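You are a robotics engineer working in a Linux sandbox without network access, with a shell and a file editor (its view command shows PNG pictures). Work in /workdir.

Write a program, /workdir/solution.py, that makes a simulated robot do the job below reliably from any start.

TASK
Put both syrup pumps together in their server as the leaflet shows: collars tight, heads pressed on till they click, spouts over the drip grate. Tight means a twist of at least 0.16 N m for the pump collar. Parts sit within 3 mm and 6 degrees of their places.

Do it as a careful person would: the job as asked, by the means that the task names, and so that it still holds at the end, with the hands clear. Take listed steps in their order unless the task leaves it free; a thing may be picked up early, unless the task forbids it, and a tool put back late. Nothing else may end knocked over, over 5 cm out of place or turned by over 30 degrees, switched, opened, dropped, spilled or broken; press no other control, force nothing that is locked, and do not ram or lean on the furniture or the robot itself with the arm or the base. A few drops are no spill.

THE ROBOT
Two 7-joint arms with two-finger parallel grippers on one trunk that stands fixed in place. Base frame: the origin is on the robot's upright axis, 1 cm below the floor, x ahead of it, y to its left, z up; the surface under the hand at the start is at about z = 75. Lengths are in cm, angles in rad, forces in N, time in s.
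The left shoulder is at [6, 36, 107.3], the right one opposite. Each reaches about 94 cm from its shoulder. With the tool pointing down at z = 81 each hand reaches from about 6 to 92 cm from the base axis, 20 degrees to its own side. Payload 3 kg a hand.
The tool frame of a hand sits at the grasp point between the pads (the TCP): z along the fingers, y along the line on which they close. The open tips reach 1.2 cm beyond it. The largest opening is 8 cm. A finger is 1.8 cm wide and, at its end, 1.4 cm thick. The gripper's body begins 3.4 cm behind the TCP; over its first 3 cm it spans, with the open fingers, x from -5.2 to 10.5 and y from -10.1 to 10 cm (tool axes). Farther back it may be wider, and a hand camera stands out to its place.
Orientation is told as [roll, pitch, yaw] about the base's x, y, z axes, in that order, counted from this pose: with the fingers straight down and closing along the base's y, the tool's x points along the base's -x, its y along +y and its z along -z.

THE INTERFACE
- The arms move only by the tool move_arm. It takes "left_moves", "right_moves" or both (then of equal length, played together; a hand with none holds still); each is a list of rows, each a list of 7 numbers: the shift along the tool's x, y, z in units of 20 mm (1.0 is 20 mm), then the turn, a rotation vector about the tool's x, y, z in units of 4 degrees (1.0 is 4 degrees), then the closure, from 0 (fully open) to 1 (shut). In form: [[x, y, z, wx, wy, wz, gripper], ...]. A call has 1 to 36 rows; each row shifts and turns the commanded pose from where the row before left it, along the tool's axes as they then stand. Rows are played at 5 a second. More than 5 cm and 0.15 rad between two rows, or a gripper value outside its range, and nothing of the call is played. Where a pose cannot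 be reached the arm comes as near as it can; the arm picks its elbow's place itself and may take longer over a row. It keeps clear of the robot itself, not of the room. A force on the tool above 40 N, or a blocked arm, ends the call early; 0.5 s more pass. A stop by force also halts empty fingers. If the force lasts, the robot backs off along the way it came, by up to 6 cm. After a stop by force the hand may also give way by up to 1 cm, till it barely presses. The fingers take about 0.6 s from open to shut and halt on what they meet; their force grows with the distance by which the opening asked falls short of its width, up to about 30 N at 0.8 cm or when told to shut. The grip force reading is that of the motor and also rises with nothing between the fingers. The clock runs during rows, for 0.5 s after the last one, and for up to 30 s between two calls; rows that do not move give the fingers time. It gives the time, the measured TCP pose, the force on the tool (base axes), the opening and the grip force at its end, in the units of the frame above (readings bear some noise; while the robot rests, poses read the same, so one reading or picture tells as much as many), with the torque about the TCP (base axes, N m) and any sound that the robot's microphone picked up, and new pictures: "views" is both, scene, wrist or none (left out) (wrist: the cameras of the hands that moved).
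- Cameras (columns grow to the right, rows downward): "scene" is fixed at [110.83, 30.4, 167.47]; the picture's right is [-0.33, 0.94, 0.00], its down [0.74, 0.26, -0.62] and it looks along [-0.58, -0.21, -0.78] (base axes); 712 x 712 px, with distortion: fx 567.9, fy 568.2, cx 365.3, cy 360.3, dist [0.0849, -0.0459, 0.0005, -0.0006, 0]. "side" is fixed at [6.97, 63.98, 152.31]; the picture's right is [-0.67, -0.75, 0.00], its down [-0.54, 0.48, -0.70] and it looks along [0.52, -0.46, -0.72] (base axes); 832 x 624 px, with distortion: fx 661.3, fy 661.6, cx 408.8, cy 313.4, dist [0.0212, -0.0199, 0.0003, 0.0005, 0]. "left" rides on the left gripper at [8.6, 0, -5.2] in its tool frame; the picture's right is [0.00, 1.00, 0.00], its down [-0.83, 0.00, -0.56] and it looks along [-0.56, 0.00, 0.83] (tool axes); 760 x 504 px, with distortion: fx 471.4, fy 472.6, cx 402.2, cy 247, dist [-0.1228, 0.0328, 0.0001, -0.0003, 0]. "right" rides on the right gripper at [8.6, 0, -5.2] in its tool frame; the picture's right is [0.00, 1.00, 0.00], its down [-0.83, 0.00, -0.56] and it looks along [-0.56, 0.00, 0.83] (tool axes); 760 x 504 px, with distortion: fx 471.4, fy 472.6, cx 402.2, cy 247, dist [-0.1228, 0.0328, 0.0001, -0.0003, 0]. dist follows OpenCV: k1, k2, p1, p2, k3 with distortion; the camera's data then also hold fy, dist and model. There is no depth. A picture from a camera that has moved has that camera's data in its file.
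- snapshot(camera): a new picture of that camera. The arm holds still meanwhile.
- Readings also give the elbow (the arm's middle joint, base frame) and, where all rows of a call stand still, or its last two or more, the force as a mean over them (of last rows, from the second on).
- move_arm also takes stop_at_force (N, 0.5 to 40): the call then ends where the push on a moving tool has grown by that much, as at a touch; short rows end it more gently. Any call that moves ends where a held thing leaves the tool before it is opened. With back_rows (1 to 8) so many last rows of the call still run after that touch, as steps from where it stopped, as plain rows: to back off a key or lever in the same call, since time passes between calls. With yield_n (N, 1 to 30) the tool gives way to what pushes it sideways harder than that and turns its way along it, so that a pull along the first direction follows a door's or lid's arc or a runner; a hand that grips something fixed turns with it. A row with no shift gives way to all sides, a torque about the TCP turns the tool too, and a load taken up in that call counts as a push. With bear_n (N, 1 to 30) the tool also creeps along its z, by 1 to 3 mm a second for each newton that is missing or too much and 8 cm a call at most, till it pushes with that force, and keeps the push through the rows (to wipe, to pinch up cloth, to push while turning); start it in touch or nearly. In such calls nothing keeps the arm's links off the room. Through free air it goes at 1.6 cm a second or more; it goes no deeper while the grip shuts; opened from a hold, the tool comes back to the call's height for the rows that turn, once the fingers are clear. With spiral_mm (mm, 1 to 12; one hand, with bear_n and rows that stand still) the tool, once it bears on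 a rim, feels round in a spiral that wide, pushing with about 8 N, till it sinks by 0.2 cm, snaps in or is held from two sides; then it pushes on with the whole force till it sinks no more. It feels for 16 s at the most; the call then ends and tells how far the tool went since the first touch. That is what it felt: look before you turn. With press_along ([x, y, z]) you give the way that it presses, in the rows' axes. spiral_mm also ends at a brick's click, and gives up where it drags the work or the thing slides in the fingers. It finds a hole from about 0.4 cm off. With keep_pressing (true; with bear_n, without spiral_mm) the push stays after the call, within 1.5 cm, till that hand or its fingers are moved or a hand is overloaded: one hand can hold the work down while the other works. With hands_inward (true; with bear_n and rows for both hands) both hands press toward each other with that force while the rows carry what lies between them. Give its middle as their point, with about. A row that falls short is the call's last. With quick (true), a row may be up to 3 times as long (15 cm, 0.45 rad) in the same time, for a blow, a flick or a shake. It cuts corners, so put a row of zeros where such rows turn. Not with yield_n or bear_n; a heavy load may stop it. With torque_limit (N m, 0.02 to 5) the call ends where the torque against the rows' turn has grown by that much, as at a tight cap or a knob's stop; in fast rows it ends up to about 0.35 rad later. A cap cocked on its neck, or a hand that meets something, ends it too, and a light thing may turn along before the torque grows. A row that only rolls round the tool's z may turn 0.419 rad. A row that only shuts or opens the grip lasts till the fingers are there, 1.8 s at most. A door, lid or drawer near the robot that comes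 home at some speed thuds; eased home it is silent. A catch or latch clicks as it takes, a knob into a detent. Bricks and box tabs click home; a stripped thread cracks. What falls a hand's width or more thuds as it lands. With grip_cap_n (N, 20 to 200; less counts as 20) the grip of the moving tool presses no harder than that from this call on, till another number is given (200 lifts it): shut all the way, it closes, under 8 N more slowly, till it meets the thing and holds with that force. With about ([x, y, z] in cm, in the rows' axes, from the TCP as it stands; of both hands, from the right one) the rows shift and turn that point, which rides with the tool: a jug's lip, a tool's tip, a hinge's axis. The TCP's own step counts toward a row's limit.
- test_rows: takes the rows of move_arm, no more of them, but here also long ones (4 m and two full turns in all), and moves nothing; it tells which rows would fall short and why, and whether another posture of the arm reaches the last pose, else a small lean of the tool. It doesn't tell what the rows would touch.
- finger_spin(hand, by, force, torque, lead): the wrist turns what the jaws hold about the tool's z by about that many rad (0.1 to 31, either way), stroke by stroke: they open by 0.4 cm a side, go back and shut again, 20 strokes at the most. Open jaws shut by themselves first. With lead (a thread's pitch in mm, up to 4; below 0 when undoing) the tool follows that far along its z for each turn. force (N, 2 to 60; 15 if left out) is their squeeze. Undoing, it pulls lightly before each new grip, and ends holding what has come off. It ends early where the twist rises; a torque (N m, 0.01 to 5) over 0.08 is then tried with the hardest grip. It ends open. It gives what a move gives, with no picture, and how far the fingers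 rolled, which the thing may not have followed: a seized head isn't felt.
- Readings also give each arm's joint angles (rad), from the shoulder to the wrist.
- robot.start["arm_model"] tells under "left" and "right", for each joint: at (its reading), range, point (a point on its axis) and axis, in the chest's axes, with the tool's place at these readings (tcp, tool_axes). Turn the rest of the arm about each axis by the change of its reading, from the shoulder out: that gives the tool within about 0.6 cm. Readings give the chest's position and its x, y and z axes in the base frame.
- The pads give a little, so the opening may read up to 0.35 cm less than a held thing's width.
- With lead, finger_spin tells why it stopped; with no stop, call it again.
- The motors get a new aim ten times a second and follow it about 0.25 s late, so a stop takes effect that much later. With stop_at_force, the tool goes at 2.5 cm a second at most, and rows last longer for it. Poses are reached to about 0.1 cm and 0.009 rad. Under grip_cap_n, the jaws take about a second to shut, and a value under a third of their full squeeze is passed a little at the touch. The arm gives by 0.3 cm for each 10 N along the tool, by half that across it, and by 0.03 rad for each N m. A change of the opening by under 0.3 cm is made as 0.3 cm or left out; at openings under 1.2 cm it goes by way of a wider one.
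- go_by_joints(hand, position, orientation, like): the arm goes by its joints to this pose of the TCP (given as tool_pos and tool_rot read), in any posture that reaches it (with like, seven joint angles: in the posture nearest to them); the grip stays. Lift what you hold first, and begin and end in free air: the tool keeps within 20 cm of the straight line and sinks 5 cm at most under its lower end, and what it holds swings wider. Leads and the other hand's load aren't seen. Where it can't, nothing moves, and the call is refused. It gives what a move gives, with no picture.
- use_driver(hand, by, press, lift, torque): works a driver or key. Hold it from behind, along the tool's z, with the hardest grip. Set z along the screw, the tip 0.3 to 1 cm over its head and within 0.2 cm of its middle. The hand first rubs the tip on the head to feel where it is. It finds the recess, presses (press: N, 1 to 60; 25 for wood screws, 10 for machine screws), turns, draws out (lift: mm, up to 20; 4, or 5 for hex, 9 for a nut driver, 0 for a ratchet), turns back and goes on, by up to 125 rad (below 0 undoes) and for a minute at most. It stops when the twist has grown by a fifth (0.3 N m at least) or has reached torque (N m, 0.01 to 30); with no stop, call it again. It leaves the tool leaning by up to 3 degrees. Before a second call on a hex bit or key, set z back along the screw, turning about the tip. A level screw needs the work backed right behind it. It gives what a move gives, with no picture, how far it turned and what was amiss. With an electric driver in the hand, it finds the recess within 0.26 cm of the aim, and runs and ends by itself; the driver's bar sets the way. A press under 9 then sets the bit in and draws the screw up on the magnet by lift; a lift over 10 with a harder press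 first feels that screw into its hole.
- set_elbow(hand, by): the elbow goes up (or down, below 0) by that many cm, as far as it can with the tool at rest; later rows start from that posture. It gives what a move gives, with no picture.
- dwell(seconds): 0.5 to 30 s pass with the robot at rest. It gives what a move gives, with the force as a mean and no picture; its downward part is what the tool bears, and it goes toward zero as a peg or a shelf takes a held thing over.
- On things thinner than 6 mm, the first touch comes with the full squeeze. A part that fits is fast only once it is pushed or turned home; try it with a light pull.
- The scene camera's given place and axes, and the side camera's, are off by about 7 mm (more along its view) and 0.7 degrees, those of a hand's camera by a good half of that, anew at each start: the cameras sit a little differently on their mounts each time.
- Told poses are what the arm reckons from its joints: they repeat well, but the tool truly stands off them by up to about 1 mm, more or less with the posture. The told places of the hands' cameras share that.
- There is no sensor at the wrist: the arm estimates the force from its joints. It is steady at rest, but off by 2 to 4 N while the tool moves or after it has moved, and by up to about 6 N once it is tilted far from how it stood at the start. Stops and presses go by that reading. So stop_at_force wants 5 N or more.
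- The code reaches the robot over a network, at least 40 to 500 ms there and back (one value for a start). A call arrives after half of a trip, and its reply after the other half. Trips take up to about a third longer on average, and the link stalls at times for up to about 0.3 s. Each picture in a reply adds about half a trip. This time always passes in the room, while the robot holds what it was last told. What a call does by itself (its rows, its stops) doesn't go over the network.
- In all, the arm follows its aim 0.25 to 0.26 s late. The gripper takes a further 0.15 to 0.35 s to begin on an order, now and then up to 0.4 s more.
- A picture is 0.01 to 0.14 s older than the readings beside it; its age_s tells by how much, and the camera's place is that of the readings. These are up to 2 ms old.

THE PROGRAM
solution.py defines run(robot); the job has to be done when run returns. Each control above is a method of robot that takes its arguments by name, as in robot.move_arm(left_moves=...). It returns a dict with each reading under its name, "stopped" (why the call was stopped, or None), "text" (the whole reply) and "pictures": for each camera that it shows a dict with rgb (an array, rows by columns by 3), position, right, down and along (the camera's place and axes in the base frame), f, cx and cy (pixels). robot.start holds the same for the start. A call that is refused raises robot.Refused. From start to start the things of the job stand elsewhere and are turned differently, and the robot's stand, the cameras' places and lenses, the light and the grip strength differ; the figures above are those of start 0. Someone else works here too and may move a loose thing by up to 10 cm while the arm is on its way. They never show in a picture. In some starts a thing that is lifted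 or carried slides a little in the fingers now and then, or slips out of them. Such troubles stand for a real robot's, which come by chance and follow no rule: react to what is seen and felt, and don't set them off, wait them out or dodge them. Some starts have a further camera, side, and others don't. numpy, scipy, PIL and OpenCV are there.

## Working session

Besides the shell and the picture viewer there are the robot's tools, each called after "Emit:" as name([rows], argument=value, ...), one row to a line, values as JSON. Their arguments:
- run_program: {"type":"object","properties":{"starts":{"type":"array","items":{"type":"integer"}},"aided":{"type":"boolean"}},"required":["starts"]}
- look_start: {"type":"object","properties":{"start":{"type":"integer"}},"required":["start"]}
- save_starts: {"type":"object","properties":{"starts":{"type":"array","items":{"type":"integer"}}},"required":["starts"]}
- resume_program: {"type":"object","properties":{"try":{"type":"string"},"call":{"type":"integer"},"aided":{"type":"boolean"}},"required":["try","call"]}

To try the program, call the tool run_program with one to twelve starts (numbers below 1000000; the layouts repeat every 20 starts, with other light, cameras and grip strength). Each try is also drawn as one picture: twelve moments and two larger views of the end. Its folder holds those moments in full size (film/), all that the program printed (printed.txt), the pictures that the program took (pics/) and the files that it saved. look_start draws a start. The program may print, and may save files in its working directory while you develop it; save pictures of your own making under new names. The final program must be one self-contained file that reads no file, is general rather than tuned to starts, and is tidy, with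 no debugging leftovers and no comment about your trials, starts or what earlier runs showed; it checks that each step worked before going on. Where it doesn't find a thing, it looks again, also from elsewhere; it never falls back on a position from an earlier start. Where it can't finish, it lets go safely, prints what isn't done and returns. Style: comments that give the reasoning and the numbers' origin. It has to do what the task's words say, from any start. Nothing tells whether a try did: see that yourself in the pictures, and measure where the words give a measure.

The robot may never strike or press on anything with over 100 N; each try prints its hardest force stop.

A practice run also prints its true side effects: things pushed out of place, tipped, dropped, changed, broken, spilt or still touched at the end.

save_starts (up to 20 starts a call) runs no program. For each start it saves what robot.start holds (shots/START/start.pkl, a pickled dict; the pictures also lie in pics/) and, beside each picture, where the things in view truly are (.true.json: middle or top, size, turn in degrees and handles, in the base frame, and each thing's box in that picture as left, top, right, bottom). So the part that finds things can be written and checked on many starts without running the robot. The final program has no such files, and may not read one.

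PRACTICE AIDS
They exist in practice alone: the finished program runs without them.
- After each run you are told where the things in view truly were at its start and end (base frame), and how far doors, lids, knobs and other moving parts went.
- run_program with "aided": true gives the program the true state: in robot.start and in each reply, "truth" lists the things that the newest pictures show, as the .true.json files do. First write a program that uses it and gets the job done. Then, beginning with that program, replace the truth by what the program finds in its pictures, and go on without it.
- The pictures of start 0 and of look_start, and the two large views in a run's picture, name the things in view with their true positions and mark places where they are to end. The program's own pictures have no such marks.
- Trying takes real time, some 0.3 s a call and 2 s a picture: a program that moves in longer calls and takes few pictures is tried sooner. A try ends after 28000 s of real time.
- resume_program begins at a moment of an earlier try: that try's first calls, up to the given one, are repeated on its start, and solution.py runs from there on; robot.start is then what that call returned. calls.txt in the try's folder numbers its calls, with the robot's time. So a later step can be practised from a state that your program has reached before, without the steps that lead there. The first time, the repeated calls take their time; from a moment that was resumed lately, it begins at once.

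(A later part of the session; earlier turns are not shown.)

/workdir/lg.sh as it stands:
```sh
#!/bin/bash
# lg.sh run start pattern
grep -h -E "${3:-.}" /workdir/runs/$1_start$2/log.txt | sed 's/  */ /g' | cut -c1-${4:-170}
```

```bash
cd /workdir && wc -l src/*.py && cat src/h_job.py
```

```text
   111 src/a_head.py
   280 src/b_models.py
   514 src/c_vision.py
    50 src/d_space.py
   292 src/e_arm.py
   235 src/f_bench.py
   561 src/g_handling.py
   403 src/h_job.py
  2446 total
# -------------------------------------------------------------------- the job

TRAY = (0, RECESS_Y)
# The grate lies in its seat, or else up on the tray's rim, 0.7 cm higher: with one side, with one
# end or all round.
GRATE_RESTS = ([UPRIGHT]
               + [shift(0, 0.35 * side, 0.35) @ turn(X * 0.125 * side) for side in (-1, 1)]
               + [shift(x, 0, 0.35) @ turn(Y * -0.035 * np.sign(x)) for x in np.arange(-7.5, 8)]
               + [shift(x, 0, 0.7) for x in range(-8, 9)])
# The wires of its top: the way across them, half their length as sampled, and their places.
GRATE_WIRES = ((X, 2.3 * Y, (-9.88, 9.88)), (Y, 3 * X, (-2.7, -1.66, -0.55, 0.55, 1.66, 2.7)))
# Push fits take up to 25 N.
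FIRM = 29
# A seated part is felt within 0.3 cm of its height; one that is hung up stands 0.9 cm higher.
SEATED = 0.45
# With the hand straight over a collar the stem would meet the palm. At this lean, and with the
# pump's axis through this point of the fingertips, it passes 0.5 cm in front of the palm.
COLLAR_LEAN, COLLAR_GRIP = 0.7, (-0.5, 0, FINGER_TIP)
# The collar's thread, and a height at which the pads cover it from its first turn to its last.
PITCH, COLLAR_GRIP_HEIGHT = 0.3, 12.4
STROKE_STEP = np.pi / 24  # a row may turn by 0.15 rad at the most
# The 0.16 N m that the task asks for, and 0.15 N m for the scatter of the torque reading.
TIGHT = 0.31


def lengthwise_push(x):
    """End points, way and height of the push on a grate that lies this far along from its seat.
    The way slopes as the grate does, and so begins above the drying board's pegs."""
    end = X * np.sign(x)
    return [9.65 * end, 9.65 * end - Y / 2], -(abs(x) + 1.8) * (end + 0.07 * Z), TRAY_RIM + 0.3


def wire_contrast(view, pose):
    """How much brighter the grate's wires are than both their sides, 2 mm off, at the best shift of
    up to 7 mm. That leaves out the camera's errors and keeps what a tilt does to their pattern."""
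    contrast, offsets = 0.0, np.arange(-0.9, 0.91, 0.04)
    for across, along, places in GRATE_WIRES:
        lines = (np.add.outer(places, offsets).reshape(-1, 1, 1) * across
                 + np.linspace(-along, along, 30) + 1.7 * Z)
        light = view.colours(view.pixels(apply(pose, lines)))[..., 0]
        light = light.mean(1).reshape(len(places), -1)
        ridges = light[:, 5:-5] - np.maximum(light[:, :-10], light[:, 10:])
        contrast += np.sqrt(ridges.clip(0)).mean(0).max()
    return contrast


class Job(Handling):
    """The steps of the leaflet. Each can be begun again after a failure."""

    def fitted(self, place, *kinds):
        return [part for part in self.scene.all(*kinds or PARTS) if part.fitted == place]

    def frame(self, place):
        """The frame on the table under a place in the server. A barrel has 1.5 mm of play in its
        well, so once it is in, it gives the pump's axis."""
        frame = self.scene.server.pose @ shift(*place)
        for barrel in self.fitted(place, "barrel"):
            frame[:2, 3] = barrel.position[:2]
        return frame

    def targets(self, kind, place):
        """The poses in which the part may be let go."""
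        pose = raised(self.frame(place), PARTS[kind].release)
        if kind != "grate":
            return spun(pose, kind)
        # No finger fits between grate and server, so the grate is laid in with one end still
        # out over the tray's rim, sloping by the rim's 0.7 cm over the 13 cm that are inside.
        # That has to be an end from which a hand can then push it home.
        ends = [end for end in (-1, 1)
                if self.best_path(self.sweeps(*lengthwise_push(7.2 * end)), *self.loose())]
        return np.vstack([spun(pose @ shift(7.2 * end) @ turn(Y * -0.054 * end), kind)
                          for end in ends or (-1, 1)])

    def measure_server(self, views, place):
        # One picture from close by shows too little of the server to tell its turn.
        freedom = ON_THE_TABLE if len(views) > 1 else SIDEWAYS
        # In the steepest grip the camera is level with the server's top and sees only the neck.
        edge_on = views[-1].eye[2] < self.scene.table + SERVER_TOP + 4
        if not edge_on and self.scene.refine(self.scene.server, views, freedom) < SEEN:
            self.doubt(self.scene.server)
        for barrel in self.fitted(place, "barrel"):
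            self.scene.fit([barrel], views, 0.4, freedom)
            for part in self.fitted(place):
                part.pose[:2, 3] = barrel.position[:2]

    def line_up(self, arm, place, targets):
        """Brings the held part over its place; returns the tool's pose for letting it go.

        Part and place are measured in the same picture, so the camera's errors drop out.
        """
        kind = arm.load.kind
        height = PARTS[kind].hover - PARTS[kind].release
        in_frame = inverse(self.frame(place)) @ self.carry(arm, targets, height + 1.5)
        for _ in range(4):
            view = self.look(arm)
            if kind != "grate":  # which hides the tray
                self.measure_server([view], place)
            self.measure_load(arm, view)
            target = self.frame(place) @ in_frame
            off = inverse(raised(target, height)) @ view.tool @ arm.load.pose
            goal = target @ inverse(arm.load.pose)
            arm.move(raised(goal, height), 0.5)
            if norm(off[:3, 3]) < 0.3 and norm(rotation_vector(off)) < 0.04:
                return goal
        raise Failed(f"the {kind} can't be lined up")

    @staticmethod
    def lower(arm, goal):
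        kind = arm.load.kind
        if kind == "barrel":  # only its last centimetre is a close fit
            arm.feel(raised(goal, 1.5), 0.5)
        arm.feel(goal)
        # Plunger and head are push fits. What a push doesn't bring down stands on a rim.
        force = FIRM if kind in ("plunger", "head") else 10
        for options in ({}, {"spiral_mm": 4}) if kind not in ("grate", "ball") else ():
            if arm.pose[2, 3] - goal[2, 3] > 0.4:
                arm.bear_down(force, **options)
        if arm.pose[2, 3] - goal[2, 3] > PARTS[kind].short:
            raise Failed(f"the {kind} did not go in")

    def insert(self, kind, place):
        """Fetches a part, lowers it into its place and lets go. One that slips out over its place
        may well have fallen into it; the check that follows each step tells."""
        for arm in self.arms:
            arm.heard = ""
        targets = self.targets(kind, place)
        arm = self.fetch(kind, targets)
        try:
            self.lower(arm, self.line_up(arm, place, targets))
        except Failed as failure:
            beside = norm((targets - arm.pose @ arm.load.pose)[:, :2, 3]).min()
            if not arm.has_lost_load or beside > 3:
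                raise
            print(f"{kind}: {failure}")
        seats = spun(raised(self.frame(place), PARTS[kind].seat), kind)
        pose = arm.pose @ arm.load.pose
        if kind != "grate" or arm.has_lost_load:
            pose = seats[angle_between(pose, seats).argmin()]
        self.scene.things.append(Thing(kind, pose, fitted=place))
        arm.let_go()

    def approach(self, part, paths, height=5):
        """Brings shut fingers to this height over the start of the best of the paths."""
        plan = self.with_room(partial(self.best_path, np.array(paths), part))
        if not plan:
            raise Failed(f"no hand has room at the {part.kind}")
        arm, path = plan
        self.travel(arm, raised(path[0], height))
        arm.set_opening(0)
        return arm, path

    def press(self, part):
        """Presses on the part's top with shut fingers; returns how high it is over its seat."""
        top = self.frame(part.fitted)[:3, 3] + Z * (PARTS[part.kind].seat + part.bounds[1, 2])
        arm, (pose,) = self.approach(part, [[tool_pose(top + Z * tip_depth(lean), yaw, lean)]
                                            for lean in (0, 0.6, -0.6) for yaw in YAWS])
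        self.measure_server([self.look(arm)], part.fitted)
        pose[:2, 3] = self.frame(part.fitted)[:2, 3]
        arm.move(raised(pose, 4))
        if arm.feel(raised(pose, -1)) < 0.2:  # the fingers met nothing
            self.miss(part)
        arm.bear_down(FIRM)
        return arm.pose[2, 3] - pose[2, 3]

    def miss(self, part):
        part.fitted = None
        self.doubt(part)

    def inspect(self, part, distance, freedom):
        """Measures a fitted part from two sides; returns its pose in the frame of its seat."""
        views = self.look_around(self.arms, part, distance, 2)
        self.measure_server(views, part.fitted)
        if self.scene.fit([part], views, 1.0, freedom, self.scene.server.pose[:3, :3]) < SEEN:
            self.miss(part)
        return inverse(raised(self.frame(part.fitted), PARTS[part.kind].seat)) @ part.pose

    def sweeps(self, points, way, height):
        """The paths that move the fingertips, at this height, along the way up to one of the
        points. All is in the tray's frame."""
        ends = np.vstack([pushing(point + Z * height, way, GRATE_TOP + 0.3 - height)
                          for point in points])
        steps = [shift(*way * left) for left in spaced(-1, 0, 2 / norm(way))]
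        return self.frame(TRAY) @ steps @ ends[:, None]

    def sweep(self, grate, points, way, height):
        arm, path = self.approach(grate, self.sweeps(points, way, height))
        self.look(arm)
        arm.descend(raised(path[0], GRATE_TOP + 0.9 - height))
        if arm.feel(path[0]) > 1:
            raise Failed("the hand met something on its way to the grate")
        arm.feel(path[-1], force=10)
        arm.move(shift(*self.frame(TRAY)[:3, :3] @ (Z - unit(way)) / 2) @ arm.pose)

    def locate_grate(self, grate):
        """Returns how it rests. A free fit can't tell its many parallel edges apart, so each way
        is tried on the pictures, which may have its distance 2 mm wrong."""
        views = self.look_around(self.arms, grate, 28, 2)
        self.measure_server(views, TRAY)
        seat = raised(self.frame(TRAY), RECESS_FLOOR)
        contrasts = [[[wire_contrast(view, raised(seat, error) @ rest) for error in (-0.2, 0, 0.2)]
                      for view in views] for rest in GRATE_RESTS]
        rest = GRATE_RESTS[np.max(contrasts, 2).sum(1).argmax()]
        grate.pose = seat @ rest
        if self.scene.fit([grate], views, 0.4, SIDEWAYS) < SEEN / 2:
            self.miss(grate)
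        return rest

    def finish_grate(self, grate):
        """Pushes the grate off the tray's rim until it drops into its seat. Each push ends 0.35 cm
        past the seat, which the play in the tray and the give of the fingers take up."""
        rest = inverse(self.frame(TRAY)) @ grate.pose
        if abs(rest[0, 3]) < 5:  # it does not lie as it is laid in, so it needs a look first
            rest = self.locate_grate(grate)
        for _ in range(6):
            if rest is UPRIGHT:
                return
            x, y = rest[:2, 3]
            along = np.outer((0, -3, 3, -6, 6), X)
            if abs(x) > 0.25:
                self.sweep(grate, *lengthwise_push(x))
            elif y < -0.1:
                self.sweep(grate, along - 2.45 * Y, 2.5 * Y, TRAY_RIM + 0.3)
            else:  # no finger fits behind it, so it is drawn forward by its top
                self.sweep(grate, along - 2 * Y, -1.5 * Y, GRATE_TOP - 0.2)
            grate.pose = raised(self.frame(TRAY), RECESS_FLOOR)
            rest = self.locate_grate(grate)
        raise Failed("the grate does not lie flat in its tray")

    def finish_barrel(self, barrel):
        if abs(self.inspect(barrel, 28, (0.3, 0.3, 0.3, 0, 0, 0.05))[2, 3]) > 0.3:
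            barrel.fitted = None  # its lid rides on the well's rim, so it is put in anew
            raise Failed("the barrel does not sit in its well")

    def look_into_bore(self, part):
        """Seen from straight above, the bore ends in a black hole in a black seat. The ball has to
        cover the hole and the spring the seat, and both are about as light as the bore's wall."""
        frame = self.frame(part.fitted)
        eye = frame[:3, 3] + Z * (NECK_TOP + 20)
        arm, _ = self.approach(part, [[looking(eye, 0, yaw, lean)]
                                      for lean in (0.3, 0.6, 0.85) for yaw in YAWS], 0)
        view = self.look(arm)
        self.measure_server([view], part.fitted)
        radii = np.array([0.2 if part.kind == "ball" else 1.15, 1.5])
        rings = apply(self.frame(part.fitted), radii[:, None, None] * circle(24) + Z * BORE_BOTTOM)
        covered, wall = view.colours(view.pixels(rings))[..., 0].mean(1)
        if covered < wall - 0.7:
            self.miss(part)

    def finish_plunger(self, plunger):
        """Only a pump with all its parts in order ends at the right height."""
        if abs(height := self.press(plunger)) > SEATED:
            raise Failed(f"the plunger ends {height:+.1f} cm from its seat")

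    def locate_cocked(self, head):
        """A head that is not pressed on hangs on the stem's top, tipped by its spout's weight."""
        views = self.look_around(self.arms, head, 28, 2)
        guesses = [Thing("head", raised(head.pose, 0.9) @ turn(X * tilt))
                   for tilt in (0, 0.25, 0.5, 0.75)]
        for _ in range(3):
            supports = [self.scene.fit([guess], views, 1.5, (0.3, 0.3, 0.3, 0.1, 0.1, 0.1))
                        for guess in guesses]
        return guesses[np.argmax(supports)].pose

    def finish_head(self, head):
        clicked = "snap" in "".join(arm.heard for arm in self.arms)
        if not clicked and abs(self.press(head)) > SEATED:
            head.pose, head.fitted = self.locate_cocked(head), None
            raise Failed("the head does not click on, and has to be put on anew")
        # At 2.5 degrees the middle of the spout is 2 of the 3 mm allowed out of place.
        if abs(heading(self.inspect(head, 28, (0.3, 0.3, 0.3, 0, 0, 0.1)))) > np.radians(2.5):
            self.turn_spout(head)
            raise Failed("the spout was not over the grate")

    def turn_spout(self, head):
        seats, pump = self.targets("head", head.fitted), self.fitted(head.fitted)
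        if plan := self.plan([head], seats, *pump):
            _, arm, grip = plan
            self.travel(arm, raised(grip, 5))
            arm.set_opening(PARTS["head"].width + SPARE_OPENING)
            if arm.feel(grip, 0.5) < 0.5:
                arm.set_opening(0, grip_cap_n=200)
                arm.play(straight(arm.aim, seats[0] @ inverse(head.pose) @ grip, 0.2, 0.03))
                head.pose = seats[0]
                arm.let_go()

    def collar_pose(self, place, yaw, sunk=0.0):
        point = self.frame(place)[:3, 3] + Z * (COLLAR_GRIP_HEIGHT - sunk)
        return tool_pose(point, yaw, COLLAR_LEAN) @ inverse(shift(*COLLAR_GRIP))

    def plan_stroke(self, place, opening, *ignored):
        """The arm, and its longest clockwise run of yaws round the pump, or None."""
        space, runs = self.space(*self.fitted(place), *ignored), []
        poses = np.array([self.collar_pose(place, yaw) for yaw in np.arange(48) * STROKE_STEP])
        for arm in self.arms:
            scores = self.rate(arm, poses, opening, space)
            by_twist = sorted(zip(arm.chain.polar(poses)[:, 5], scores), reverse=True)
            for least in (2.6, 2.0, 0):
                for free, run in itertools.groupby(by_twist, lambda entry: entry[1] >= least):
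                    yaws = np.array(list(run))[:, 0]
                    if free and len(yaws) > 3:
                        runs.append((min(len(yaws) - 1, 16) * (1 + least / 3), arm, yaws))
        if not runs:
            return None
        _, arm, yaws = max(runs, key=lambda run: run[0] - (run[1] in self.parked))
        spare = max(len(yaws) - 17, 0) // 2
        return arm, yaws[spare:len(yaws) - spare]

    def reach_round_collar(self, arm, place, yaw):
        self.travel(arm, raised(self.collar_pose(place, yaw), 8))
        arm.set_opening(PARTS["collar"].width + SPARE_OPENING)
        self.measure_server([self.look(arm)], place)
        arm.move(raised(self.collar_pose(place, yaw), 7))
        arm.descend(self.collar_pose(place, yaw))

    def turn_collar(self, arm, place, yaws):
        """One stroke and the way back. Returns the twist at its end, as the torque that goes when
        the fingers open; the reading itself is off by up to 0.4 N m."""
        arm.move(self.collar_pose(place, yaws[0]))
        arm.set_opening(0, grip_cap_n=24)
        if not arm.spans(PARTS["collar"].width):
            raise Failed("the fingers did not close on the collar")
        if trouble := arm.play([self.collar_pose(place, yaw, (yaws[0] - yaw) / (2 * np.pi) * PITCH)
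                                for yaw in yaws[1:]]):
            raise Failed(trouble)
        axis = self.frame(place)[:3, 3]
        held = arm.twist_about(axis)
        arm.let_go()
        twist = held - arm.twist_about(axis)
        if trouble := arm.play([self.collar_pose(place, yaw) for yaw in yaws[::-1]]):
            raise Failed(trouble)
        return twist

    def finish_collar(self, collar):
        """Screws the collar down stroke by stroke. A light grip is a clutch that spares the
        thread: the pads slip at 0.7 N m at the most."""
        place, opening = collar.fitted, PARTS["collar"].width + SPARE_OPENING
        to_go = self.inspect(collar, 22, UP_AND_DOWN)[2, 3] / PITCH * 2 * np.pi
        plan = self.with_room(partial(self.plan_stroke, place, opening))
        if not plan:
            raise Failed("no hand has room to turn the collar")
        arm, yaws = plan
        posture, twists = np.full(7, np.inf), []
        # The twist at which the pads slip varies round the collar, so the last, short strokes
        # differ in length. Two of them have to be firm.
        for short in itertools.cycle(range(3, 7)):
            if sum(twist > TIGHT for twist in twists[-5:]) >= 2:
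                break
            if to_go < -4 * np.pi:
                raise Failed("the collar does not come tight")
            if abs(arm.reading("joint angles") - posture).max() > 0.4:  # the elbow drifts
                self.reach_round_collar(arm, place, yaws[0])
                posture = arm.reading("joint angles")
            stroke = yaws[:1 + max(int(to_go / STROKE_STEP), short)]
            twists.append(self.turn_collar(arm, place, stroke))
            to_go -= stroke[0] - stroke[-1]
        if abs(self.inspect(collar, 22, UP_AND_DOWN)[2, 3]) > 0.2:
            raise Failed("the collar is not down on its seat")

    def complete(self, kind, place):
        """Fits one part and checks it, beginning again where something goes wrong."""
        finish = {"grate": self.finish_grate, "barrel": self.finish_barrel,
                  "ball": self.look_into_bore, "spring": self.look_into_bore,
                  "plunger": self.finish_plunger, "collar": self.finish_collar,
                  "head": self.finish_head}[kind]
        for attempt in range(14):
            try:
                if attempt:
                    self.recover()
                if not self.fitted(place, kind):
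                    self.insert(kind, place)
                self.return_server()
                return finish(*self.fitted(place, kind))
            except Lost:
                raise
            except Failed as failure:
                print(f"{kind}: {failure}")
        raise Failed(f"the {kind} could not be fitted")

    def stand_clear(self, arm):
        if arm.load and not arm.has_lost_load:
            self.put_down(arm)
        arm.let_go()
        self.park(arm)


def run(robot):
    job = Job(robot)
    steps = [("grate", TRAY)] + [(kind, well) for kind in list(PARTS)[1:] for well in WELLS]
    try:
        job.find_everything()
        while steps:
            job.complete(*steps[0])
            steps.pop(0)
        job.complete("head", WELLS[0])  # looks at it again, since the hand has worked beside it
        print("Both pumps are put together.")
    except Failed as failure:
        left = ", ".join(kind for kind, _ in steps) or "the last check of the heads"
        print(f"Stopped: {failure}. Not done: {left}.")
    for arm in sorted(job.arms, key=lambda arm: not arm.load):
        try:
            job.stand_clear(arm)
        except Failed as failure:
            print(f"The {arm.hand} hand is not clear: {failure}.")
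```

```bash
cd /workdir && ./lg.sh 059 151 'spring' 200 | head -50
```

```text
[251 p56] ===== spring (-5.6, 3.7) 431.8
[251 p56] pick spring left [71.33 -7.18 73.86] lean 0.0 
[262 p58] picked spring [-0.06 -0.05 0.09] a0.0 t0/0 35.1
[262 p58] way spring (45, [3, 3, 4, 4, 5, 7, 7, 7, 8, 13, 15, 16])
[267 p59] load spring None [-0.12 0.01 0.06] a0.0 t0/0 -> [-0.12 0.01 0.06] a0.0 t0/0
[270 p60] load spring None [-0.1 -0.04 0.06] a0.0 t0/0 -> [-0.1 -0.04 0.06] a0.0 t0/0
[278 p61] ===== spring (5.6, 3.7) 476.1
[278 p61] pick spring left [ 61.57 -21.29 74.17] lean 0.6 lies
[289 p63] picked spring [-0.15 -0.02 -0.07] a0.0 t90/90 34.6
[289 p63] way spring (45, [7, 7, 9, 9, 11, 9, 8, 8, 11, 14, 17, 16])
[296 p64] load spring None [-0.24 -0.05 -0.13] a0.0 t179/0 -> [-0.24 -0.05 -0.13] a0.0 t179/0
[299 p65] load spring None [-0.15 -0.01 -0.15] a0.0 t179/0 -> [-0.15 -0.01 -0.15] a0.0 t179/0
[305 p65] ! spring: the spring did not go in
[305 p65] put_down spring
[305 p65] way spring (27, [15, 15, 12, 6, 3, 4, 4])
[311 p66] load spring None [-0.19 0.06 -0.12] a0.0 t89/90 -> [-0.19 0.06 -0.12] a0.0 t89/90
[315 p66] pick spring left [52.88 18.05 74.17] lean 0.8 lies
[327 p68] picked spring [0.01 0.12 0.05] a0.0 t90/90 35.2
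[327 p68] way spring (28, [4, 4, 5, 7, 10, 14, 15])
[333 p69] load spring None [-0.01 0.1 -0.01] a0.0 t1/0 -> [-0.01 0.1 -0.01] a0.0 t1/0
[336 p70] load spring None [-0.07 0.01 -0.01] a0.0 t1/0 -> [-0.07 0.01 -0.01] a0.0 t1/0
```

```bash
cd /workdir && ls runs | tail -12; d=$(ls -d runs/059_start151*); ls $d | head; sed -n '296,308p' $d/calls.txt | cut -c1-400; grep -n -A14 '^\[299 p65' $d/log.txt | cut -c1-220 | head -30
```

```text
058_start148
058_start149
059_start150
059_start151
059_start152
059_start153
059_start154
059_start155
059_start156
059_start157
059_start158
059_start159
calls.txt
film
film.png
log.txt
p002.pkl
p003.pkl
p004.pkl
p005.pkl
p006.pkl
p007.pkl
296 511.7 s snapshot
297 513.1 s move_arm
298 514.3 s dwell
299 514.4 s snapshot
300 515.4 s move_arm
301 518.2 s move_arm
302 519.8 s move_arm
303 525.3 s move_arm
304 526.9 s move_arm
305 533.1 s move_arm
306 537.8 s move_arm
307 539.1 s set_elbow
308 541.9 s move_arm
112:[299 p65] server [ 0.07  0.11 -0.04] a0.5 t0/0 [ 0.17 -0.01 -0.14] a0.5 t0/0 0.81
113:[299 p65] load spring None [-0.15 -0.01 -0.15] a0.0 t179/0 -> [-0.15 -0.01 -0.15] a0.0 t179/0
114-[301 p65]   . l  stop7 z 14.85 off [0.09 0.07 0.83] F [ 1.4 -0.1  1.4] gap 2.2  STOP 11/13 
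115-[302 p65]   . l  stop7 z 14.84 off [0.08 0.07 0.82] F [-0.2 -0.3  1.5] gap 2.2  STOP 5 /5 
116-[303 p65]   . l  bear10 z 14.83 off [ 0.08  0.06 -0.01] F [-1.4  1.7  9.6] gap 2.2   
117-[304 p65]   . l  bear4 z 14.84 off [0.08 0.06 0.  ] F [1.  1.1 3.8] gap 2.2   
118-[305 p65]   . l  bear10 z 14.86 off [0.31 0.13 0.02] F [-0.1 -0.4  3.7] gap 2.2  stopped in row 25 (left hand): it sank and bears again, or is held from two sides; the commanded pose is now the measured one 
119-[305 p65] ! spring: the spring did not go in
120-[305 p65] put_down spring
121-[305 p65] way spring (27, [15, 15, 12, 6, 3, 4, 4])
122-[306 p65]   q3 -0.091 0.48 [ 0.05  0.06 -0.04]
123-[308 p65]   q3 0.237 0.705 [ 0.11  0.06 -0.06]
124-[311 p66] load spring None [-0.19  0.06 -0.12] a0.0 t89/90 -> [-0.19  0.06 -0.12] a0.0 t89/90
125-[313 p66]   . l  stop7 z 1.78 off [ 0.01 -0.05  0.23] F [ 0.5 -1.8 -0.1] gap 2.2  STOP 9 /9 
126-[314 p66]   . l  stop7 z 1.78 off [ 0.01 -0.05  0.23] F [ 0.6 -1.7 -0.2] gap 2.2  STOP 2 /2 
127-[315 p66] pick spring left [52.88 18.05 74.17] lean 0.8 lies
```

```bash
cd /workdir && cat src/a_head.py && sed -n 1,292p src/e_arm.py
```

```text
"""Puts both syrup pumps together in their server, in the order of the leaflet:
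grate, barrels, balls, springs, plungers, collars, heads.

Every thing is a small model of boxes, cylinders and balls. The same models are
fitted to the hand cameras' pictures and drawn into a height map, against which
every grip and path is planned. Lengths are in cm, angles in rad, forces in N.
"""
import itertools
from dataclasses import dataclass
from functools import cache, cached_property, partial

import cv2
import numpy as np
from scipy import ndimage
from scipy.spatial.transform import Rotation


class Failed(Exception):
    """A step did not work; the text says what was seen or felt."""


class Stuck(Failed):
    """The arm did not get where it was sent."""


class Lost(Failed):
    """A needed thing was looked for everywhere, so there is no use in trying again."""


# --------------------------------------------------------------------- poses

X, Y, Z = np.eye(3)
# The tool's axes at zero roll, pitch and yaw.
FINGERS_DOWN = np.diag([-1.0, 1.0, -1.0, 1.0])


def shift(x=0.0, y=0.0, z=0.0):
    pose = np.eye(4)
    pose[:3, 3] = x, y, z
    return pose


def turn(vector):
    pose = np.eye(4)
    pose[:3, :3] = Rotation.from_rotvec(vector).as_matrix()
    return pose


def inverse(pose):
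    return np.linalg.inv(pose)


def apply(pose, points):
    """Points moved by one pose, or by each of a stack of poses."""
    return points @ np.swapaxes(pose[..., :3, :3], -1, -2) + pose[..., None, :3, 3]


def rotation_vector(pose):
    return Rotation.from_matrix(pose[..., :3, :3]).as_rotvec()


def angle_between(first, second):
    return norm(rotation_vector(inverse(first) @ second))


def heading(pose):
    return np.arctan2(pose[1, 0], pose[0, 0])


def norm(vectors):
    return np.linalg.norm(vectors, axis=-1)


def unit(vectors):
    return vectors / (norm(vectors)[..., None] + 1e-12)


def wrap(angle, period=2 * np.pi):
    return (angle + period / 2) % period - period / 2


def tool_pose(position, yaw, lean=0.0):
    """A positive lean brings the wrist out along the yaw and the camera up."""
    return shift(*position) @ turn(Z * yaw) @ turn(Y * lean) @ FINGERS_DOWN


def raised(pose, height):
    return shift(z=height) @ pose


def straight(start, end, step, angle_step=0.13):
    """Evenly spaced poses after start, up to end."""
    move = end[:3, 3] - start[:3, 3]
    spin = rotation_vector(inverse(start) @ end)
    count = int(np.ceil(max(norm(move) / step, norm(spin) / angle_step, 1)))
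    return [shift(*move * f) @ start @ turn(spin * f) for f in np.arange(1, count + 1) / count]


def spaced(low, high, step):
    return np.linspace(low, high, int(np.ceil((high - low) / step - 1e-9)) + 1)


def lattice(*axes):
    return np.stack(np.meshgrid(*axes, indexing="ij"), -1)


def circle(count):
    angles = np.arange(count) * 2 * np.pi / count
    return np.c_[np.cos(angles), np.sin(angles), np.zeros(count)]


# ---------------------------------------------------------------------- arms

class Chain:
    """An arm's joints, from the robot's own arm model."""

    def __init__(self, start, hand):
        model = start["arm_model"][hand]
        chest = shift(*start["chest position"])
        chest[:3, :3] = np.transpose(start["chest axes"])
        self.at, self.range = np.array(model["at"]), np.array(model["range"])
        self.points = apply(chest, np.array(model["point"]))
        self.axes = unit(np.array(model["axis"]) @ chest[:3, :3].T)
        tool = shift(*model["tcp"])
        tool[:3, :3] = np.transpose(model["tool_axes"])
        self.tool = chest @ tool
        self.shoulder = self.points[0]
        # The two arms are mirror images: their joints count the other way round.
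        self.sense = np.sign(self.axes[0, 2])
        self.barred = []  # postures that the robot would not take

    def forward(self, joints):
        """Tool poses, and each joint's point and axis, for a stack of postures."""
        frame = np.tile(np.eye(4), (len(joints), 1, 1))
        link, points, axes = frame.copy(), [], []
        for point, axis, angle in zip(self.points, self.axes, (joints - self.at).T):
            points.append(frame[:, :3, :3] @ point + frame[:, :3, 3])
            axes.append(frame[:, :3, :3] @ axis)
            link[:, :3, :3] = Rotation.from_rotvec(np.outer(angle, axis)).as_matrix()
            link[:, :3, 3] = point - link[:, :3, :3] @ point
            frame = frame @ link
        return frame @ self.tool, np.stack(points, 1), np.stack(axes, 1)

    def polar(self, poses):
        """Radius and bearing from the shoulder, height, swing (2) and twist of each pose.

        The twist is counted on the branch that the last joint can take, so that a straight
        line in these figures never winds that joint through its stop.
        """
        offset = poses[:, :3, 3] - self.shoulder
        bearing = np.arctan2(offset[:, 1], offset[:, 0])
        along = poses[:, :3, 2]
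        swing = unit(np.cross(-Z, along)) * np.arccos(np.clip(-along[:, 2:], -1, 1))
        heading = Rotation.from_rotvec(-swing).apply(-poses[:, :3, 0])
        centre = bearing - self.sense * self.range[6].mean()
        twist = centre + wrap(np.arctan2(heading[:, 1], heading[:, 0]) - centre)
        return np.c_[norm(offset[:, :2]), bearing, poses[:, 2, 3], swing[:, :2], twist]

    def from_polar(self, figures):
        radius, bearing, height, swing_x, swing_y, twist = figures.T
        poses = np.tile(np.eye(4), (len(figures), 1, 1))
        poses[:, :3, :3] = (Rotation.from_rotvec(np.c_[swing_x, swing_y, 0 * twist])
                            * Rotation.from_rotvec(np.outer(twist, Z))).as_matrix()
        poses[:, :3, 3] = np.c_[self.shoulder[0] + radius * np.cos(bearing),
                                self.shoulder[1] + radius * np.sin(bearing), height]
        return poses @ FINGERS_DOWN

    def solve(self, poses):
        """Elbow-up postures for the poses, and the angle each keeps from its nearest limit."""
        goal = self.polar(poses)
        joints = np.tile([0, 0.1, 0, 2.0, 0, 1.04, 0], (len(poses), 1))
        joints[:, 0] = self.sense * goal[:, 1]
        joints[:, 6] = self.sense * (goal[:, 1] - goal[:, 5])
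        begin = self.polar(self.forward(joints)[0])
        begin[:, 5] = goal[:, 5]
        for share in (0.2, 0.4, 0.6, 0.8, 1, 1, 1, 1):
            aim = self.from_polar(begin + share * (goal - begin))
            tool, points, axes = self.forward(joints)
            # Lengths are taken in units of 30 cm, so that they weigh like angles.
            error = np.c_[(aim - tool)[:, :3, 3] / 30, rotation_vector(aim @ inverse(tool))]
            rates = np.concatenate([np.cross(axes, tool[:, None, :3, 3] - points) / 30, axes], 2)
            rates[:, 2] = 0  # the upper arm's roll stays at zero: the elbow points up
            normal = rates @ rates.transpose(0, 2, 1) + 1e-3 * np.eye(7)
            joints += np.linalg.solve(normal, rates @ error[..., None])[..., 0].clip(-0.6, 0.6)
        slack = np.minimum(joints - self.range[:, 0], self.range[:, 1] - joints).min(1)
        # The arm is straight at an elbow reading of 0.47, and the wrist at a reading of 0.
        slack = np.minimum(slack, np.minimum(joints[:, 3] - 0.55, joints[:, 5] - 0.05))
        # The robot keeps the wrist 29 cm from the other shoulder's joint (here 10 cm count as
        # 1 rad), and a hand 9 cm from the axis of its own shoulder and 15 cm from the other's.
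        slack = np.minimum(slack, (norm(points[:, 5] - self.points[1] * (1, -1, 1)) - 29) / 10)
        hand = apply(poses, hand_skin(6))[..., :2]
        near = [norm(hand - self.shoulder[:2] * (1, mirror)).min(1) < room
                for mirror, room in ((1, 9), (-1, 15))]
        near += [abs(joints - barred).max(1) < 0.3 for barred in self.barred]
        slack = np.where(np.any(near, 0), np.minimum(slack, 0), slack)
        return joints, np.where(norm(error) < 0.01, slack, -1.0)

    def forearm(self, joints):
        """Points on the underside of wrist joint and forearm, whose plate bulges to one side."""
        _, points, axes = self.forward(joints)
        wrist, back = points[:, 5], unit(points[:, 3] - points[:, 5])
        bulge = axes[:, 5] * self.sense * 7.0
        centres = np.stack([wrist, wrist + bulge, wrist + back * 9, wrist + back * 9 + bulge,
                            wrist + back * 18], 1)
        shell = Ball(np.eye(4), (6.5,) * 3, WHITE).skin(3.3)
        return (centres[:, :, None] + shell[shell[:, 2] <= 0]).reshape(len(joints), -1, 3)


@cache
def hand_skin(step):
    return np.vstack([skin(HAND[:-1], step), skin(HAND[-1:], 2 * step)])


@cache
def finger_skin(opening):
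    return skin(fingers(opening), 0.45)


# The force reading is off by up to 4 N in motion, so a touch has to be firmer than that.
TOUCH = 7


class Arm:
    """One arm: its readings, the pose it was last told, its camera and what it holds."""

    def __init__(self, robot, hand, readings):
        self.robot, self.hand, self.readings = robot, hand, readings
        self.side = 1 if hand == "left" else -1
        self.chain = Chain(readings, hand)
        self.camera = Camera(self.picture(), self.pose)
        self.aim = self.pose
        self.opening = min(self.gap, 8.0)
        self.load = None  # the held part, with its pose in the tool's frame
        self.heard = ""
        self.hindered = []  # poses on the way to which the hand met something

    def reading(self, name):
        return np.array(self.readings[f"{self.hand}_{name}"], float)

    @property
    def pose(self):
        spin = Rotation.from_euler("xyz", self.reading("tool_rot")).as_rotvec()
        return shift(*self.reading("tool_pos")) @ turn(spin) @ FINGERS_DOWN

    @property
    def gap(self):
        return float(self.reading("finger_gap"))

    def twist_about(self, point):
        """The torque on the tool about the vertical through the point, in N m."""
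        lever = (self.pose[:3, 3] - point) / 100
        return (self.reading("ft_torque") + np.cross(lever, self.reading("force")))[2]

    def picture(self):
        return self.robot.snapshot(camera=self.hand)["pictures"][self.hand]

    def view(self):
        # A picture is up to 0.14 s older than its pose, so the arm has to come to rest first.
        self.command(self.robot.dwell, self.aim, seconds=0.6)
        return View(self.picture(), self.camera, self.gap, self.load)

    def spans(self, width):
        """The pads give, so the opening reads up to 0.35 cm less than a held part's width."""
        return -0.45 < self.gap - width < 0.3

    @property
    def has_lost_load(self):
        return self.load and not self.spans(width_of(self.load.kind, self.load.pose))

    def command(self, control, aim, **arguments):
        """Makes one call that should end at the aim; returns why it didn't, or None."""
        try:
            reply = control(**arguments)
        except self.robot.Refused as refusal:
            return f"the robot refused ({refusal})"
        self.readings.update(reply)
        self.heard += str(reply.get("heard") or "")
        # Under its largest loads the arm gives by 1 cm and 0.03 rad.
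        short = norm((aim - self.pose)[:3, 3]) > 1.2 or angle_between(aim, self.pose) > 0.04
        trouble = reply["stopped"] or ("the arm fell short" if short else None)
        self.aim = self.pose if trouble else aim
        if self.has_lost_load:
            raise Failed(f"the {self.load.kind} is no longer between the fingers")
        return trouble

    def play(self, poses, **options):
        """Runs through the poses; returns why the arm stopped early, or None."""
        for first in range(0, len(poses), 36):
            chunk = poses[first:first + 36]
            steps = inverse(np.array([self.aim, *chunk[:-1]])) @ np.array(chunk)
            rows = np.c_[steps[:, :3, 3] / 2, np.degrees(rotation_vector(steps)) / 4,
                         np.full(len(steps), 1 - self.opening / 8)]
            options[f"{self.hand}_moves"] = rows.tolist()
            if trouble := self.command(self.robot.move_arm, chunk[-1], **options):
                return trouble
        return None

    def follow(self, poses):
        """Runs through poses in free air. A posture that the arm misses is not planned again."""
        if trouble := self.play(poses):
            self.chain.barred.append(self.chain.solve(poses[-1][None])[0][0])
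            raise Failed(trouble) if "force" in trouble else Stuck(trouble)

    def move(self, goal, step=3.0):
        self.aim = self.pose
        self.follow(straight(self.aim, goal, step))

    def glide(self, way):
        """Goes through the poses of a long way. Its elbow drifts on that, and is set right."""
        self.aim = self.pose
        poses = [pose for pair in itertools.pairwise([self.aim, *way])
                 for pose in straight(*pair, 3)]
        for first in range(0, len(poses), 18):
            self.follow(poses[first:first + 18])
            if abs(self.reading("joint angles")[2]) > 0.2:
                self.command(self.robot.set_elbow, self.aim, hand=self.hand, by=10)

    def feel(self, goal, step=0.2, force=TOUCH):
        """Goes toward the goal until it meets something; returns the way that is left.

        The stop acts 0.25 s late: at 0.2 cm a row that is 0.25 cm, or 8 N more. The force
        reading can jump by itself, so only a stop that comes again on the spot is a touch.
        """
        onward, left = unit((goal - self.aim)[:3, 3]), np.inf
        while True:
            stopped = self.play(straight(self.aim, goal, step), stop_at_force=force)
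            before, left = left, (goal - self.pose)[:3, 3] @ onward
            if stopped:  # the robot's own aim stays on the line, however the tool has given way
                self.aim = shift(*-onward * left) @ goal
            if not stopped or left < 0.2 or left > before - 0.3:
                return left

    def descend(self, goal):
        if self.feel(goal, 0.5) > 0.5:
            self.hindered.append(goal)
            raise Failed(f"the {self.hand} hand met something on its way down")

    def bear_down(self, force, **options):
        """Presses straight down for 5 s, then eases off."""
        down = (-self.aim[2, :3]).tolist()
        self.play([self.aim] * 25, bear_n=force, press_along=down, **options)
        if self.reading("force")[2] > TOUCH:
            self.play([self.aim] * 5, bear_n=4, press_along=down)
        self.aim = self.pose

    def set_opening(self, opening, **options):
        self.opening = opening
        self.play([self.aim] * 2, **options)

    def let_go(self):
        self.load = None
        self.set_opening(min(self.gap + SPARE_OPENING, 8.0))

    def body(self, poses):
        """Coarse points on hand, fingers and load."""
        points = [hand_skin(1.8), skin(fingers(max(self.gap, self.opening)), 0.9)]
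        if self.load:
            points.append(apply(self.load.pose, skin(self.load.solids, 1.8)))
        return apply(poses, np.vstack(points))

    def plan_swing(self, goal, space):
        """The lowest clear way by the joints from above here to above the goal:
        the lift at the start and the postures at both ends."""
        lifts = np.arange(0.0, 40, 2)
        ends = []
        for pose, least in ((self.aim, -0.1), (goal, 0)):
            poses = np.array([raised(pose, lift) for lift in lifts])
            joints, slack = self.chain.solve(poses)
            usable = (slack > least) & (space.lift_needed(self.body(poses), 2.4) <= 0)
            ends.append(list(zip(lifts[usable], joints[usable])))
        for (lift, first), (_, last) in sorted(itertools.product(*ends),
                                               key=lambda pair: pair[0][0] + pair[1][0]):
            joints = np.linspace(first, last, 3 + int(abs(last - first).max() / 0.05))
            if (space.is_clear(self.body(self.chain.forward(joints)[0]), 2.0)
                    and space.is_clear(self.chain.forearm(joints), 0.4)):
                return lift, first, last
        raise Failed("the arm finds no clear way")

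    def swing(self, first, last):
        """From one posture to the next. Near the other arm go_by_joints refuses ways that rows
        can still take."""
        count = 2 + int(abs(last - first).max() / 0.03)
        poses = self.chain.forward(np.linspace(first, last, count))[0]
        angles = Rotation.from_matrix((poses[-1] @ FINGERS_DOWN)[:3, :3]).as_euler("xyz")
        if self.command(self.robot.go_by_joints, poses[-1], hand=self.hand, like=last.tolist(),
                        position=poses[-1, :3, 3].tolist(), orientation=angles.tolist()):
            nearest = norm((poses - self.aim).reshape(count, -1)).argmin()
            self.follow(straight(self.aim, poses[nearest], 3) + [*poses[nearest:]])

    def travel(self, goal, space):
        """Straight up, across and straight down. The way across goes by the joints, because
        over long rows the elbow drifts into postures that run into the joints' limits."""
        lift, first, last = self.plan_swing(goal, space)
        if lift:
            self.move(raised(self.aim, lift))
        # Steps of 1 rad at most keep the tool within the 20 cm that go_by_joints allows.
        postures = np.linspace(first, last, 2 + int(abs(last - first)[:4].max()))
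        for pair in itertools.pairwise(postures):
            self.swing(*pair)
        if norm((goal - self.aim)[:3, 3]) > 0.5:
            self.move(goal)
```

```bash
cd /workdir && sed -n 1,280p src/b_models.py
```

```text
# -------------------------------------------------------------------- models

(TABLE, WHITE, BLACK, STEEL, MIRROR, HOLE, HOLLOW, SHADE, RED, LABEL, BLUE, PEG, COIL, SHINE, PAPER,
 FOOD, ANYTHING, ROBOT) = range(18)


class Solid:
    """A convex body about the origin of its frame; faces across z have the material `cap`."""

    def __init__(self, frame, half, cap, side=None):
        self.frame, self.half = frame, np.array(half, float)
        self.cap, self.side = cap, cap if side is None else side
        self.corners = lattice(*[(-h, h) for h in self.half]).reshape(-1, 3)

    def moved(self, pose):
        return type(self)(pose @ self.frame, self.half, self.cap, self.side)

    def slab(self, axis, origin, rays):
        slope = np.where(abs(rays[:, axis]) < 1e-9, 1e-9, rays[:, axis])
        middle, half = -origin[..., axis] / slope, self.half[axis] / abs(slope)
        return middle - half, middle + half

    def round_span(self, origin, rays):
        a, b = (rays ** 2).sum(-1) + 1e-12, (rays * origin).sum(-1)
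        square = b * b - a * ((origin ** 2).sum(-1) - self.half[0] ** 2)
        root = np.where(square > 0, np.sqrt(abs(square)), -np.inf)
        return (-b - root) / a, (-b + root) / a

    def hit(self, origin, rays):
        """How far along each ray the body begins (inf for a miss), and its material there."""
        side_in, side_out = self.side_span(origin, rays)
        cap_in, cap_out = self.slab(2, origin, rays)
        enter = np.maximum(side_in, cap_in)
        met = (enter < np.minimum(side_out, cap_out)) & (enter > 0)
        return np.where(met, enter, np.inf), np.where(cap_in > side_in, self.cap, self.side)


class Box(Solid):
    def side_span(self, origin, rays):
        (x_in, x_out), (y_in, y_out) = self.slab(0, origin, rays), self.slab(1, origin, rays)
        return np.maximum(x_in, y_in), np.minimum(x_out, y_out)

    def edges(self, eye, step):
        """Points on the lines that can show as edges, and their directions."""
        points, directions = [], []
        for axis in range(3):
            count = int(2 * self.half[axis] / step)
            axes = [(-h, h) if h > 0.02 else (h,) for h in self.half]
            axes[axis] = (np.arange(count) - (count - 1) / 2) * step
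            points.append(lattice(*axes).reshape(-1, 3))
            directions.append(np.tile(np.eye(3)[axis], (len(points[-1]), 1)))
        return np.vstack(points), np.vstack(directions)

    def skin(self, step):
        points = lattice(*[spaced(-h, h, step) for h in self.half]).reshape(-1, 3)
        return points[(abs(points) > self.half - 1e-6).any(1)]


class Cylinder(Solid):
    def side_span(self, origin, rays):
        return self.round_span(origin[..., :2], rays[:, :2])

    def rim(self, step):
        return circle(max(12, int(2 * np.pi * self.half[0] / step)))

    def edges(self, eye, step):
        radius, _, half = self.half
        rim = self.rim(step)
        ends = (-half, half) if half > 0.02 else (half,)
        points = [rim * radius + Z * end for end in ends]
        directions = [np.cross(Z, rim) for _ in ends]
        if norm(eye[:2]) > radius:
            count = int(2 * half / step)
            line = np.outer((np.arange(count) - (count - 1) / 2) * step, Z)
            for sign in (-1, 1):
                angle = np.arctan2(eye[1], eye[0]) + sign * np.arccos(radius / norm(eye[:2]))
                points.append(line + radius * np.array([np.cos(angle), np.sin(angle), 0]))
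                directions.append(np.tile(Z, (count, 1)))
        return np.vstack(points), np.vstack(directions)

    def skin(self, step):
        radius, _, half = self.half
        rim = self.rim(step) * radius
        return np.vstack([rim + Z * z for z in spaced(-half, half, step)]
                         + [rim[::2] / 2 + Z * z for z in (-half, half)])


class Ball(Solid):
    def side_span(self, origin, rays):
        return self.round_span(origin, rays)

    def edges(self, eye, step):
        across = unit(np.cross(eye, X + 0.1 * Y))
        rim = circle(16) @ [across, np.cross(unit(eye), across), unit(eye)]
        return rim * self.half[0], np.cross(unit(eye), rim)

    def skin(self, step):
        return unit(Box.skin(self, step)) * self.half[0]


def box(x, y, z, cap, side=None, frame=np.eye(4)):
    spans = np.array([x, y, z], float)
    return Box(frame @ shift(*spans.mean(1)), np.ptp(spans, axis=1) / 2, cap, side)


def cylinder(radius, low, high, cap, side=None, frame=np.eye(4)):
    return Cylinder(frame @ shift(z=(low + high) / 2), (radius, radius, (high - low) / 2),
                    cap, side)


# All sizes are measured on the parts themselves. Each frame has its origin under the part
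# as it stands upright. The server's front, and so the spouts, face its -y. Holes are drawn
# as thin dark patches. Steel that faces up mirrors the bright ceiling (STEEL), upright steel
# mirrors the table (MIRROR).
TABLE_DEPTH, WORK_WIDTH = 70, 115
WELLS = ((-5.6, 3.7), (5.6, 3.7))
SERVER_TOP = 11.2
RECESS_Y, RECESS_FLOOR, TRAY_RIM, GRATE_TOP = -5.9, 0.9, 1.6, 2.7
PEG_TOP = 2.0
SHAPES = {
    "server": [box((-11.8, 11.8), (-2.3, 9.7), (0, SERVER_TOP), STEEL, MIRROR),
               box((-11.8, 11.8), (-9.7, -2.3), (0, TRAY_RIM), BLACK),
               box((-11.0, 11.0), (-2.32, -2.3), (2.7, 10.3), LABEL)]
    + [box((x - 3.8, x + 3.8), (y - 3.8, y + 3.8), (SERVER_TOP, SERVER_TOP + 0.01), HOLE)
       for x, y in WELLS],
    "grate": [box((-10, 10), (-2.8, 2.8), (0, 1.8), STEEL, MIRROR)],
    "barrel": [cylinder(2.7, 0, 0.4, WHITE), cylinder(1.7, 0.4, 11.6, WHITE),
               box((-3.65, 3.65), (-3.65, 3.65), (8.7, 9.45), BLACK),
               box((-4.4, 4.4), (-4.4, 4.4), (9.45, 9.8), BLACK),
               cylinder(1.25, 11.6, 11.61, SHADE)],
    # Of the 1.6 cm ball only the part that mirrors the ceiling stands out. By the law of
    # reflection that looks like a ball of 0.7 times its size, 0.37 radii above its middle.
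    "ball": [Ball(shift(z=1.09), (0.56, 0.56, 0.56), SHINE)],
    "spring": [cylinder(1.12, 0, 4.5, COIL)],
    "plunger": [cylinder(0.95, 0, 0.3, WHITE), cylinder(1.2, 0.3, 2.8, WHITE),
                cylinder(0.7, 2.8, 8.65, MIRROR), cylinder(0.6, 8.65, 8.8, STEEL)],
    "collar": [cylinder(2.3, 0, 2.2, STEEL, MIRROR), cylinder(0.75, 2.2, 2.21, HOLE),
               cylinder(1.8, -0.01, 0, HOLLOW)],
    "head": [cylinder(1.7, 0, 2.8, RED),
             cylinder(0.46, 1.5, 9.6, RED, frame=shift(z=1.8) @ turn(X * np.pi / 2)),
             cylinder(0.45, 0, 1.8, RED, frame=shift(y=-9.55))],
    "board": [box((-8, 8), (-10, 10), (0, 0.8), BLUE)]
    + [cylinder(radius, 0.8, top, BLUE, PEG, shift(x, y)) for x in (-4, 4)
       for y, radius, top in ((6.8, 1.65, PEG_TOP), (-0.2, 0.75, PEG_TOP), (-6.8, 0.9, 1.1))],
    "leaflet": [box((-21, 21), (0, 30.5), (-0.03, 0), PAPER,
                    frame=shift(y=-9.6, z=0.1) @ turn(X * np.pi / 3)),
                box((-21, 21), (-9.5, 9.65), (0, 0.03), PAPER)],
    "waffle": [box((-4.1, 4.1), (-2.75, 2.75), (0, 2.2), FOOD),
               box((0.2, 3.7), (-2.3, 2.3), (2.2, 2.21), PAPER)],
    "cup": [cylinder(2.7, 0, 3.4, FOOD)],
    # From the table's near left corner: whatever shows past the edges of the work place, and a
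    # block as high as a leaflet round what stands at the back of the next one.
    "floor": [box(x, y, (-0.01, 0), ANYTHING) for x, y in (
        ((-150, 0), (-250, 0)), ((TABLE_DEPTH, 250), (-250, 0)), ((-150, 250), (0, 150)),
        ((0, TABLE_DEPTH), (-250, -WORK_WIDTH)))],
    "neighbour": [box((40, TABLE_DEPTH), (-WORK_WIDTH - 40, -WORK_WIDTH), (0, 27), ANYTHING)],
}
SURROUNDINGS = ("floor", "neighbour")
# How many there are of each, in the order of the search: large and plain things first.
COUNTS = {"board": 1, "server": 1, "leaflet": 1, "grate": 1, "barrel": 2, "head": 2, "cup": 1,
          "waffle": 1, "collar": 2, "plunger": 2, "spring": 2, "ball": 2}
SHARP_EDGED = ("board", "server", "grate", "barrel", "collar")
FAINT = ("spring", "ball")  # bright wire and a mirror show little of their outlines
SOFT = ("waffle", "cup")  # known by their colour alone

# The hand in the tool's frame, measured on pictures of one hand taken by the other: body,
# the block on its back, camera, camera strut, wrist.
PALM = 3.45
FINGER_TIP = 1.2
HAND = [box((-2.0, 2.0), (-10.2, 10.2), (-6.0, -PALM), ROBOT),
        box((-2.7, 2.7), (-10.4, 10.4), (-15.0, -6.0), ROBOT),
        box((-5.2, -2.0), (-1.6, 1.6), (-8.2, -4.5), ROBOT),
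        box((-1.35, 1.35), (-1.35, 1.35), (-2.6, 0), ROBOT,
            frame=shift(8.65, 0, -5.3) @ turn(Y * -0.596)),
        box((2.7, 8.5), (-0.5, 0.5), (-9.8, -7.2), ROBOT),
        cylinder(4.6, -29.0, -11.0, WHITE)]
# The camera's frame (picture right, picture down, view) in the tool's frame, as told.
CAMERA = shift(8.68, 0, -5.2) @ turn(Y * -0.597) @ turn(Z * np.pi / 2)


def fingers(gap, margin=0.0):
    """The finger's end and its knuckle on either side of this opening."""
    frames = [turn(Z * angle) @ shift(y=gap / 2) for angle in (0, np.pi)]
    return [Box(solid.frame, solid.half + margin, ROBOT) for frame in frames for solid in (
        box((-0.9, 0.9), (0, 1.45), (-0.8, FINGER_TIP), ROBOT, frame=frame),
        box((-1.05, 1.05), (0.9, 2.7), (-PALM, -0.8), ROBOT, frame=frame))]


@dataclass(eq=False)
class Thing:
    kind: str
    pose: np.ndarray
    solids: list = None
    fitted: tuple = None  # once a part sits in the server: its place there

    def __post_init__(self):
        self.solids = self.solids or SHAPES[self.kind]

    @property
    def position(self):
        return self.pose[:3, 3]

    @property
    def lies(self):
        return abs(self.pose[2, 2]) < 0.7

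    @cached_property
    def bounds(self):
        corners = np.vstack([apply(s.frame, s.corners) for s in self.solids])
        return np.array([corners.min(0), corners.max(0)])

    @property
    def middle(self):
        return apply(self.pose, self.bounds).mean(0)

    @property
    def core(self):
        """The middle of its own axis."""
        return apply(self.pose, Z * self.bounds[1, 2] / 2)[0]

    @property
    def foot(self):
        """Points on its underside."""
        points = apply(self.pose, skin(self.solids, 0.45))
        return points[points[:, 2] < points[:, 2].min() + 0.2]

    @cached_property
    def radius(self):
        return norm(np.ptp(self.bounds, axis=0)) / 2


def skin(solids, step):
    return np.vstack([apply(solid.frame, solid.skin(step)) for solid in solids])


def cast(things, origin, rays):
    """For each unit ray: distance, material and index of the first thing that it meets."""
    depth = np.full(len(rays), np.inf)
    material, owner = np.full(len(rays), TABLE), np.full(len(rays), -1)
    origin = np.broadcast_to(origin, rays.shape)
    for index, thing in enumerate(things):
        offset = thing.middle - origin
        miss = np.einsum("ij,ij->i", offset, offset) - np.einsum("ij,ij->i", offset, rays) ** 2
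        close = np.flatnonzero(miss < thing.radius ** 2)
        if len(close) == 0:
            continue
        starts, ways = origin[close], rays[close]
        for solid in thing.solids:
            frame = thing.pose @ solid.frame
            axes = frame[:3, :3]
            distance, face = solid.hit((starts - frame[:3, 3]) @ axes, ways @ axes)
            if solid.cap == STEEL and thing.lies:  # then it is the side that faces up
                face = np.where(face == STEEL, solid.side, STEEL)
            nearer = distance < depth[close]
            won = close[nearer]
            depth[won], material[won], owner[won] = distance[nearer], face[nearer], index
    return depth, material, owner


def lying(kind, tilt, roll=0.0):
    """The part rolled about y, tipped about x and set down on the ground at the origin."""
    tipped = Thing(kind, turn(X * tilt) @ turn(Y * roll))
    return shift(*-tipped.core[:2], -tipped.foot[:, 2].min()) @ tipped.pose


# The ways a thing can rest, each with the turn about the vertical after which it looks the
# same (0 for a round thing). The tilts follow from the widths of the two ends.
UPRIGHT = np.eye(4)
RESTS = {kind: [(UPRIGHT, 2 * np.pi)] for kind in SHAPES} | {
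    "grate": [(UPRIGHT, np.pi)],
    "barrel": [(UPRIGHT, np.pi / 2), (lying("barrel", 1.39), 2 * np.pi)],
    "ball": [(UPRIGHT, 0)],
    "spring": [(UPRIGHT, 0), (lying("spring", np.pi / 2), np.pi)],
    "plunger": [(UPRIGHT, 0), (lying("plunger", 1.655), 2 * np.pi)],
    "collar": [(UPRIGHT, 0), (lying("collar", np.pi / 2), 2 * np.pi), (lying("collar", np.pi), 0)],
    "head": [(rest, 2 * np.pi) for rest in (
        UPRIGHT, lying("head", 0.13, np.pi / 2), lying("head", 0.13, -np.pi / 2),
        lying("head", 0.03, np.pi))],
    "cup": [(UPRIGHT, 0)],
}
```

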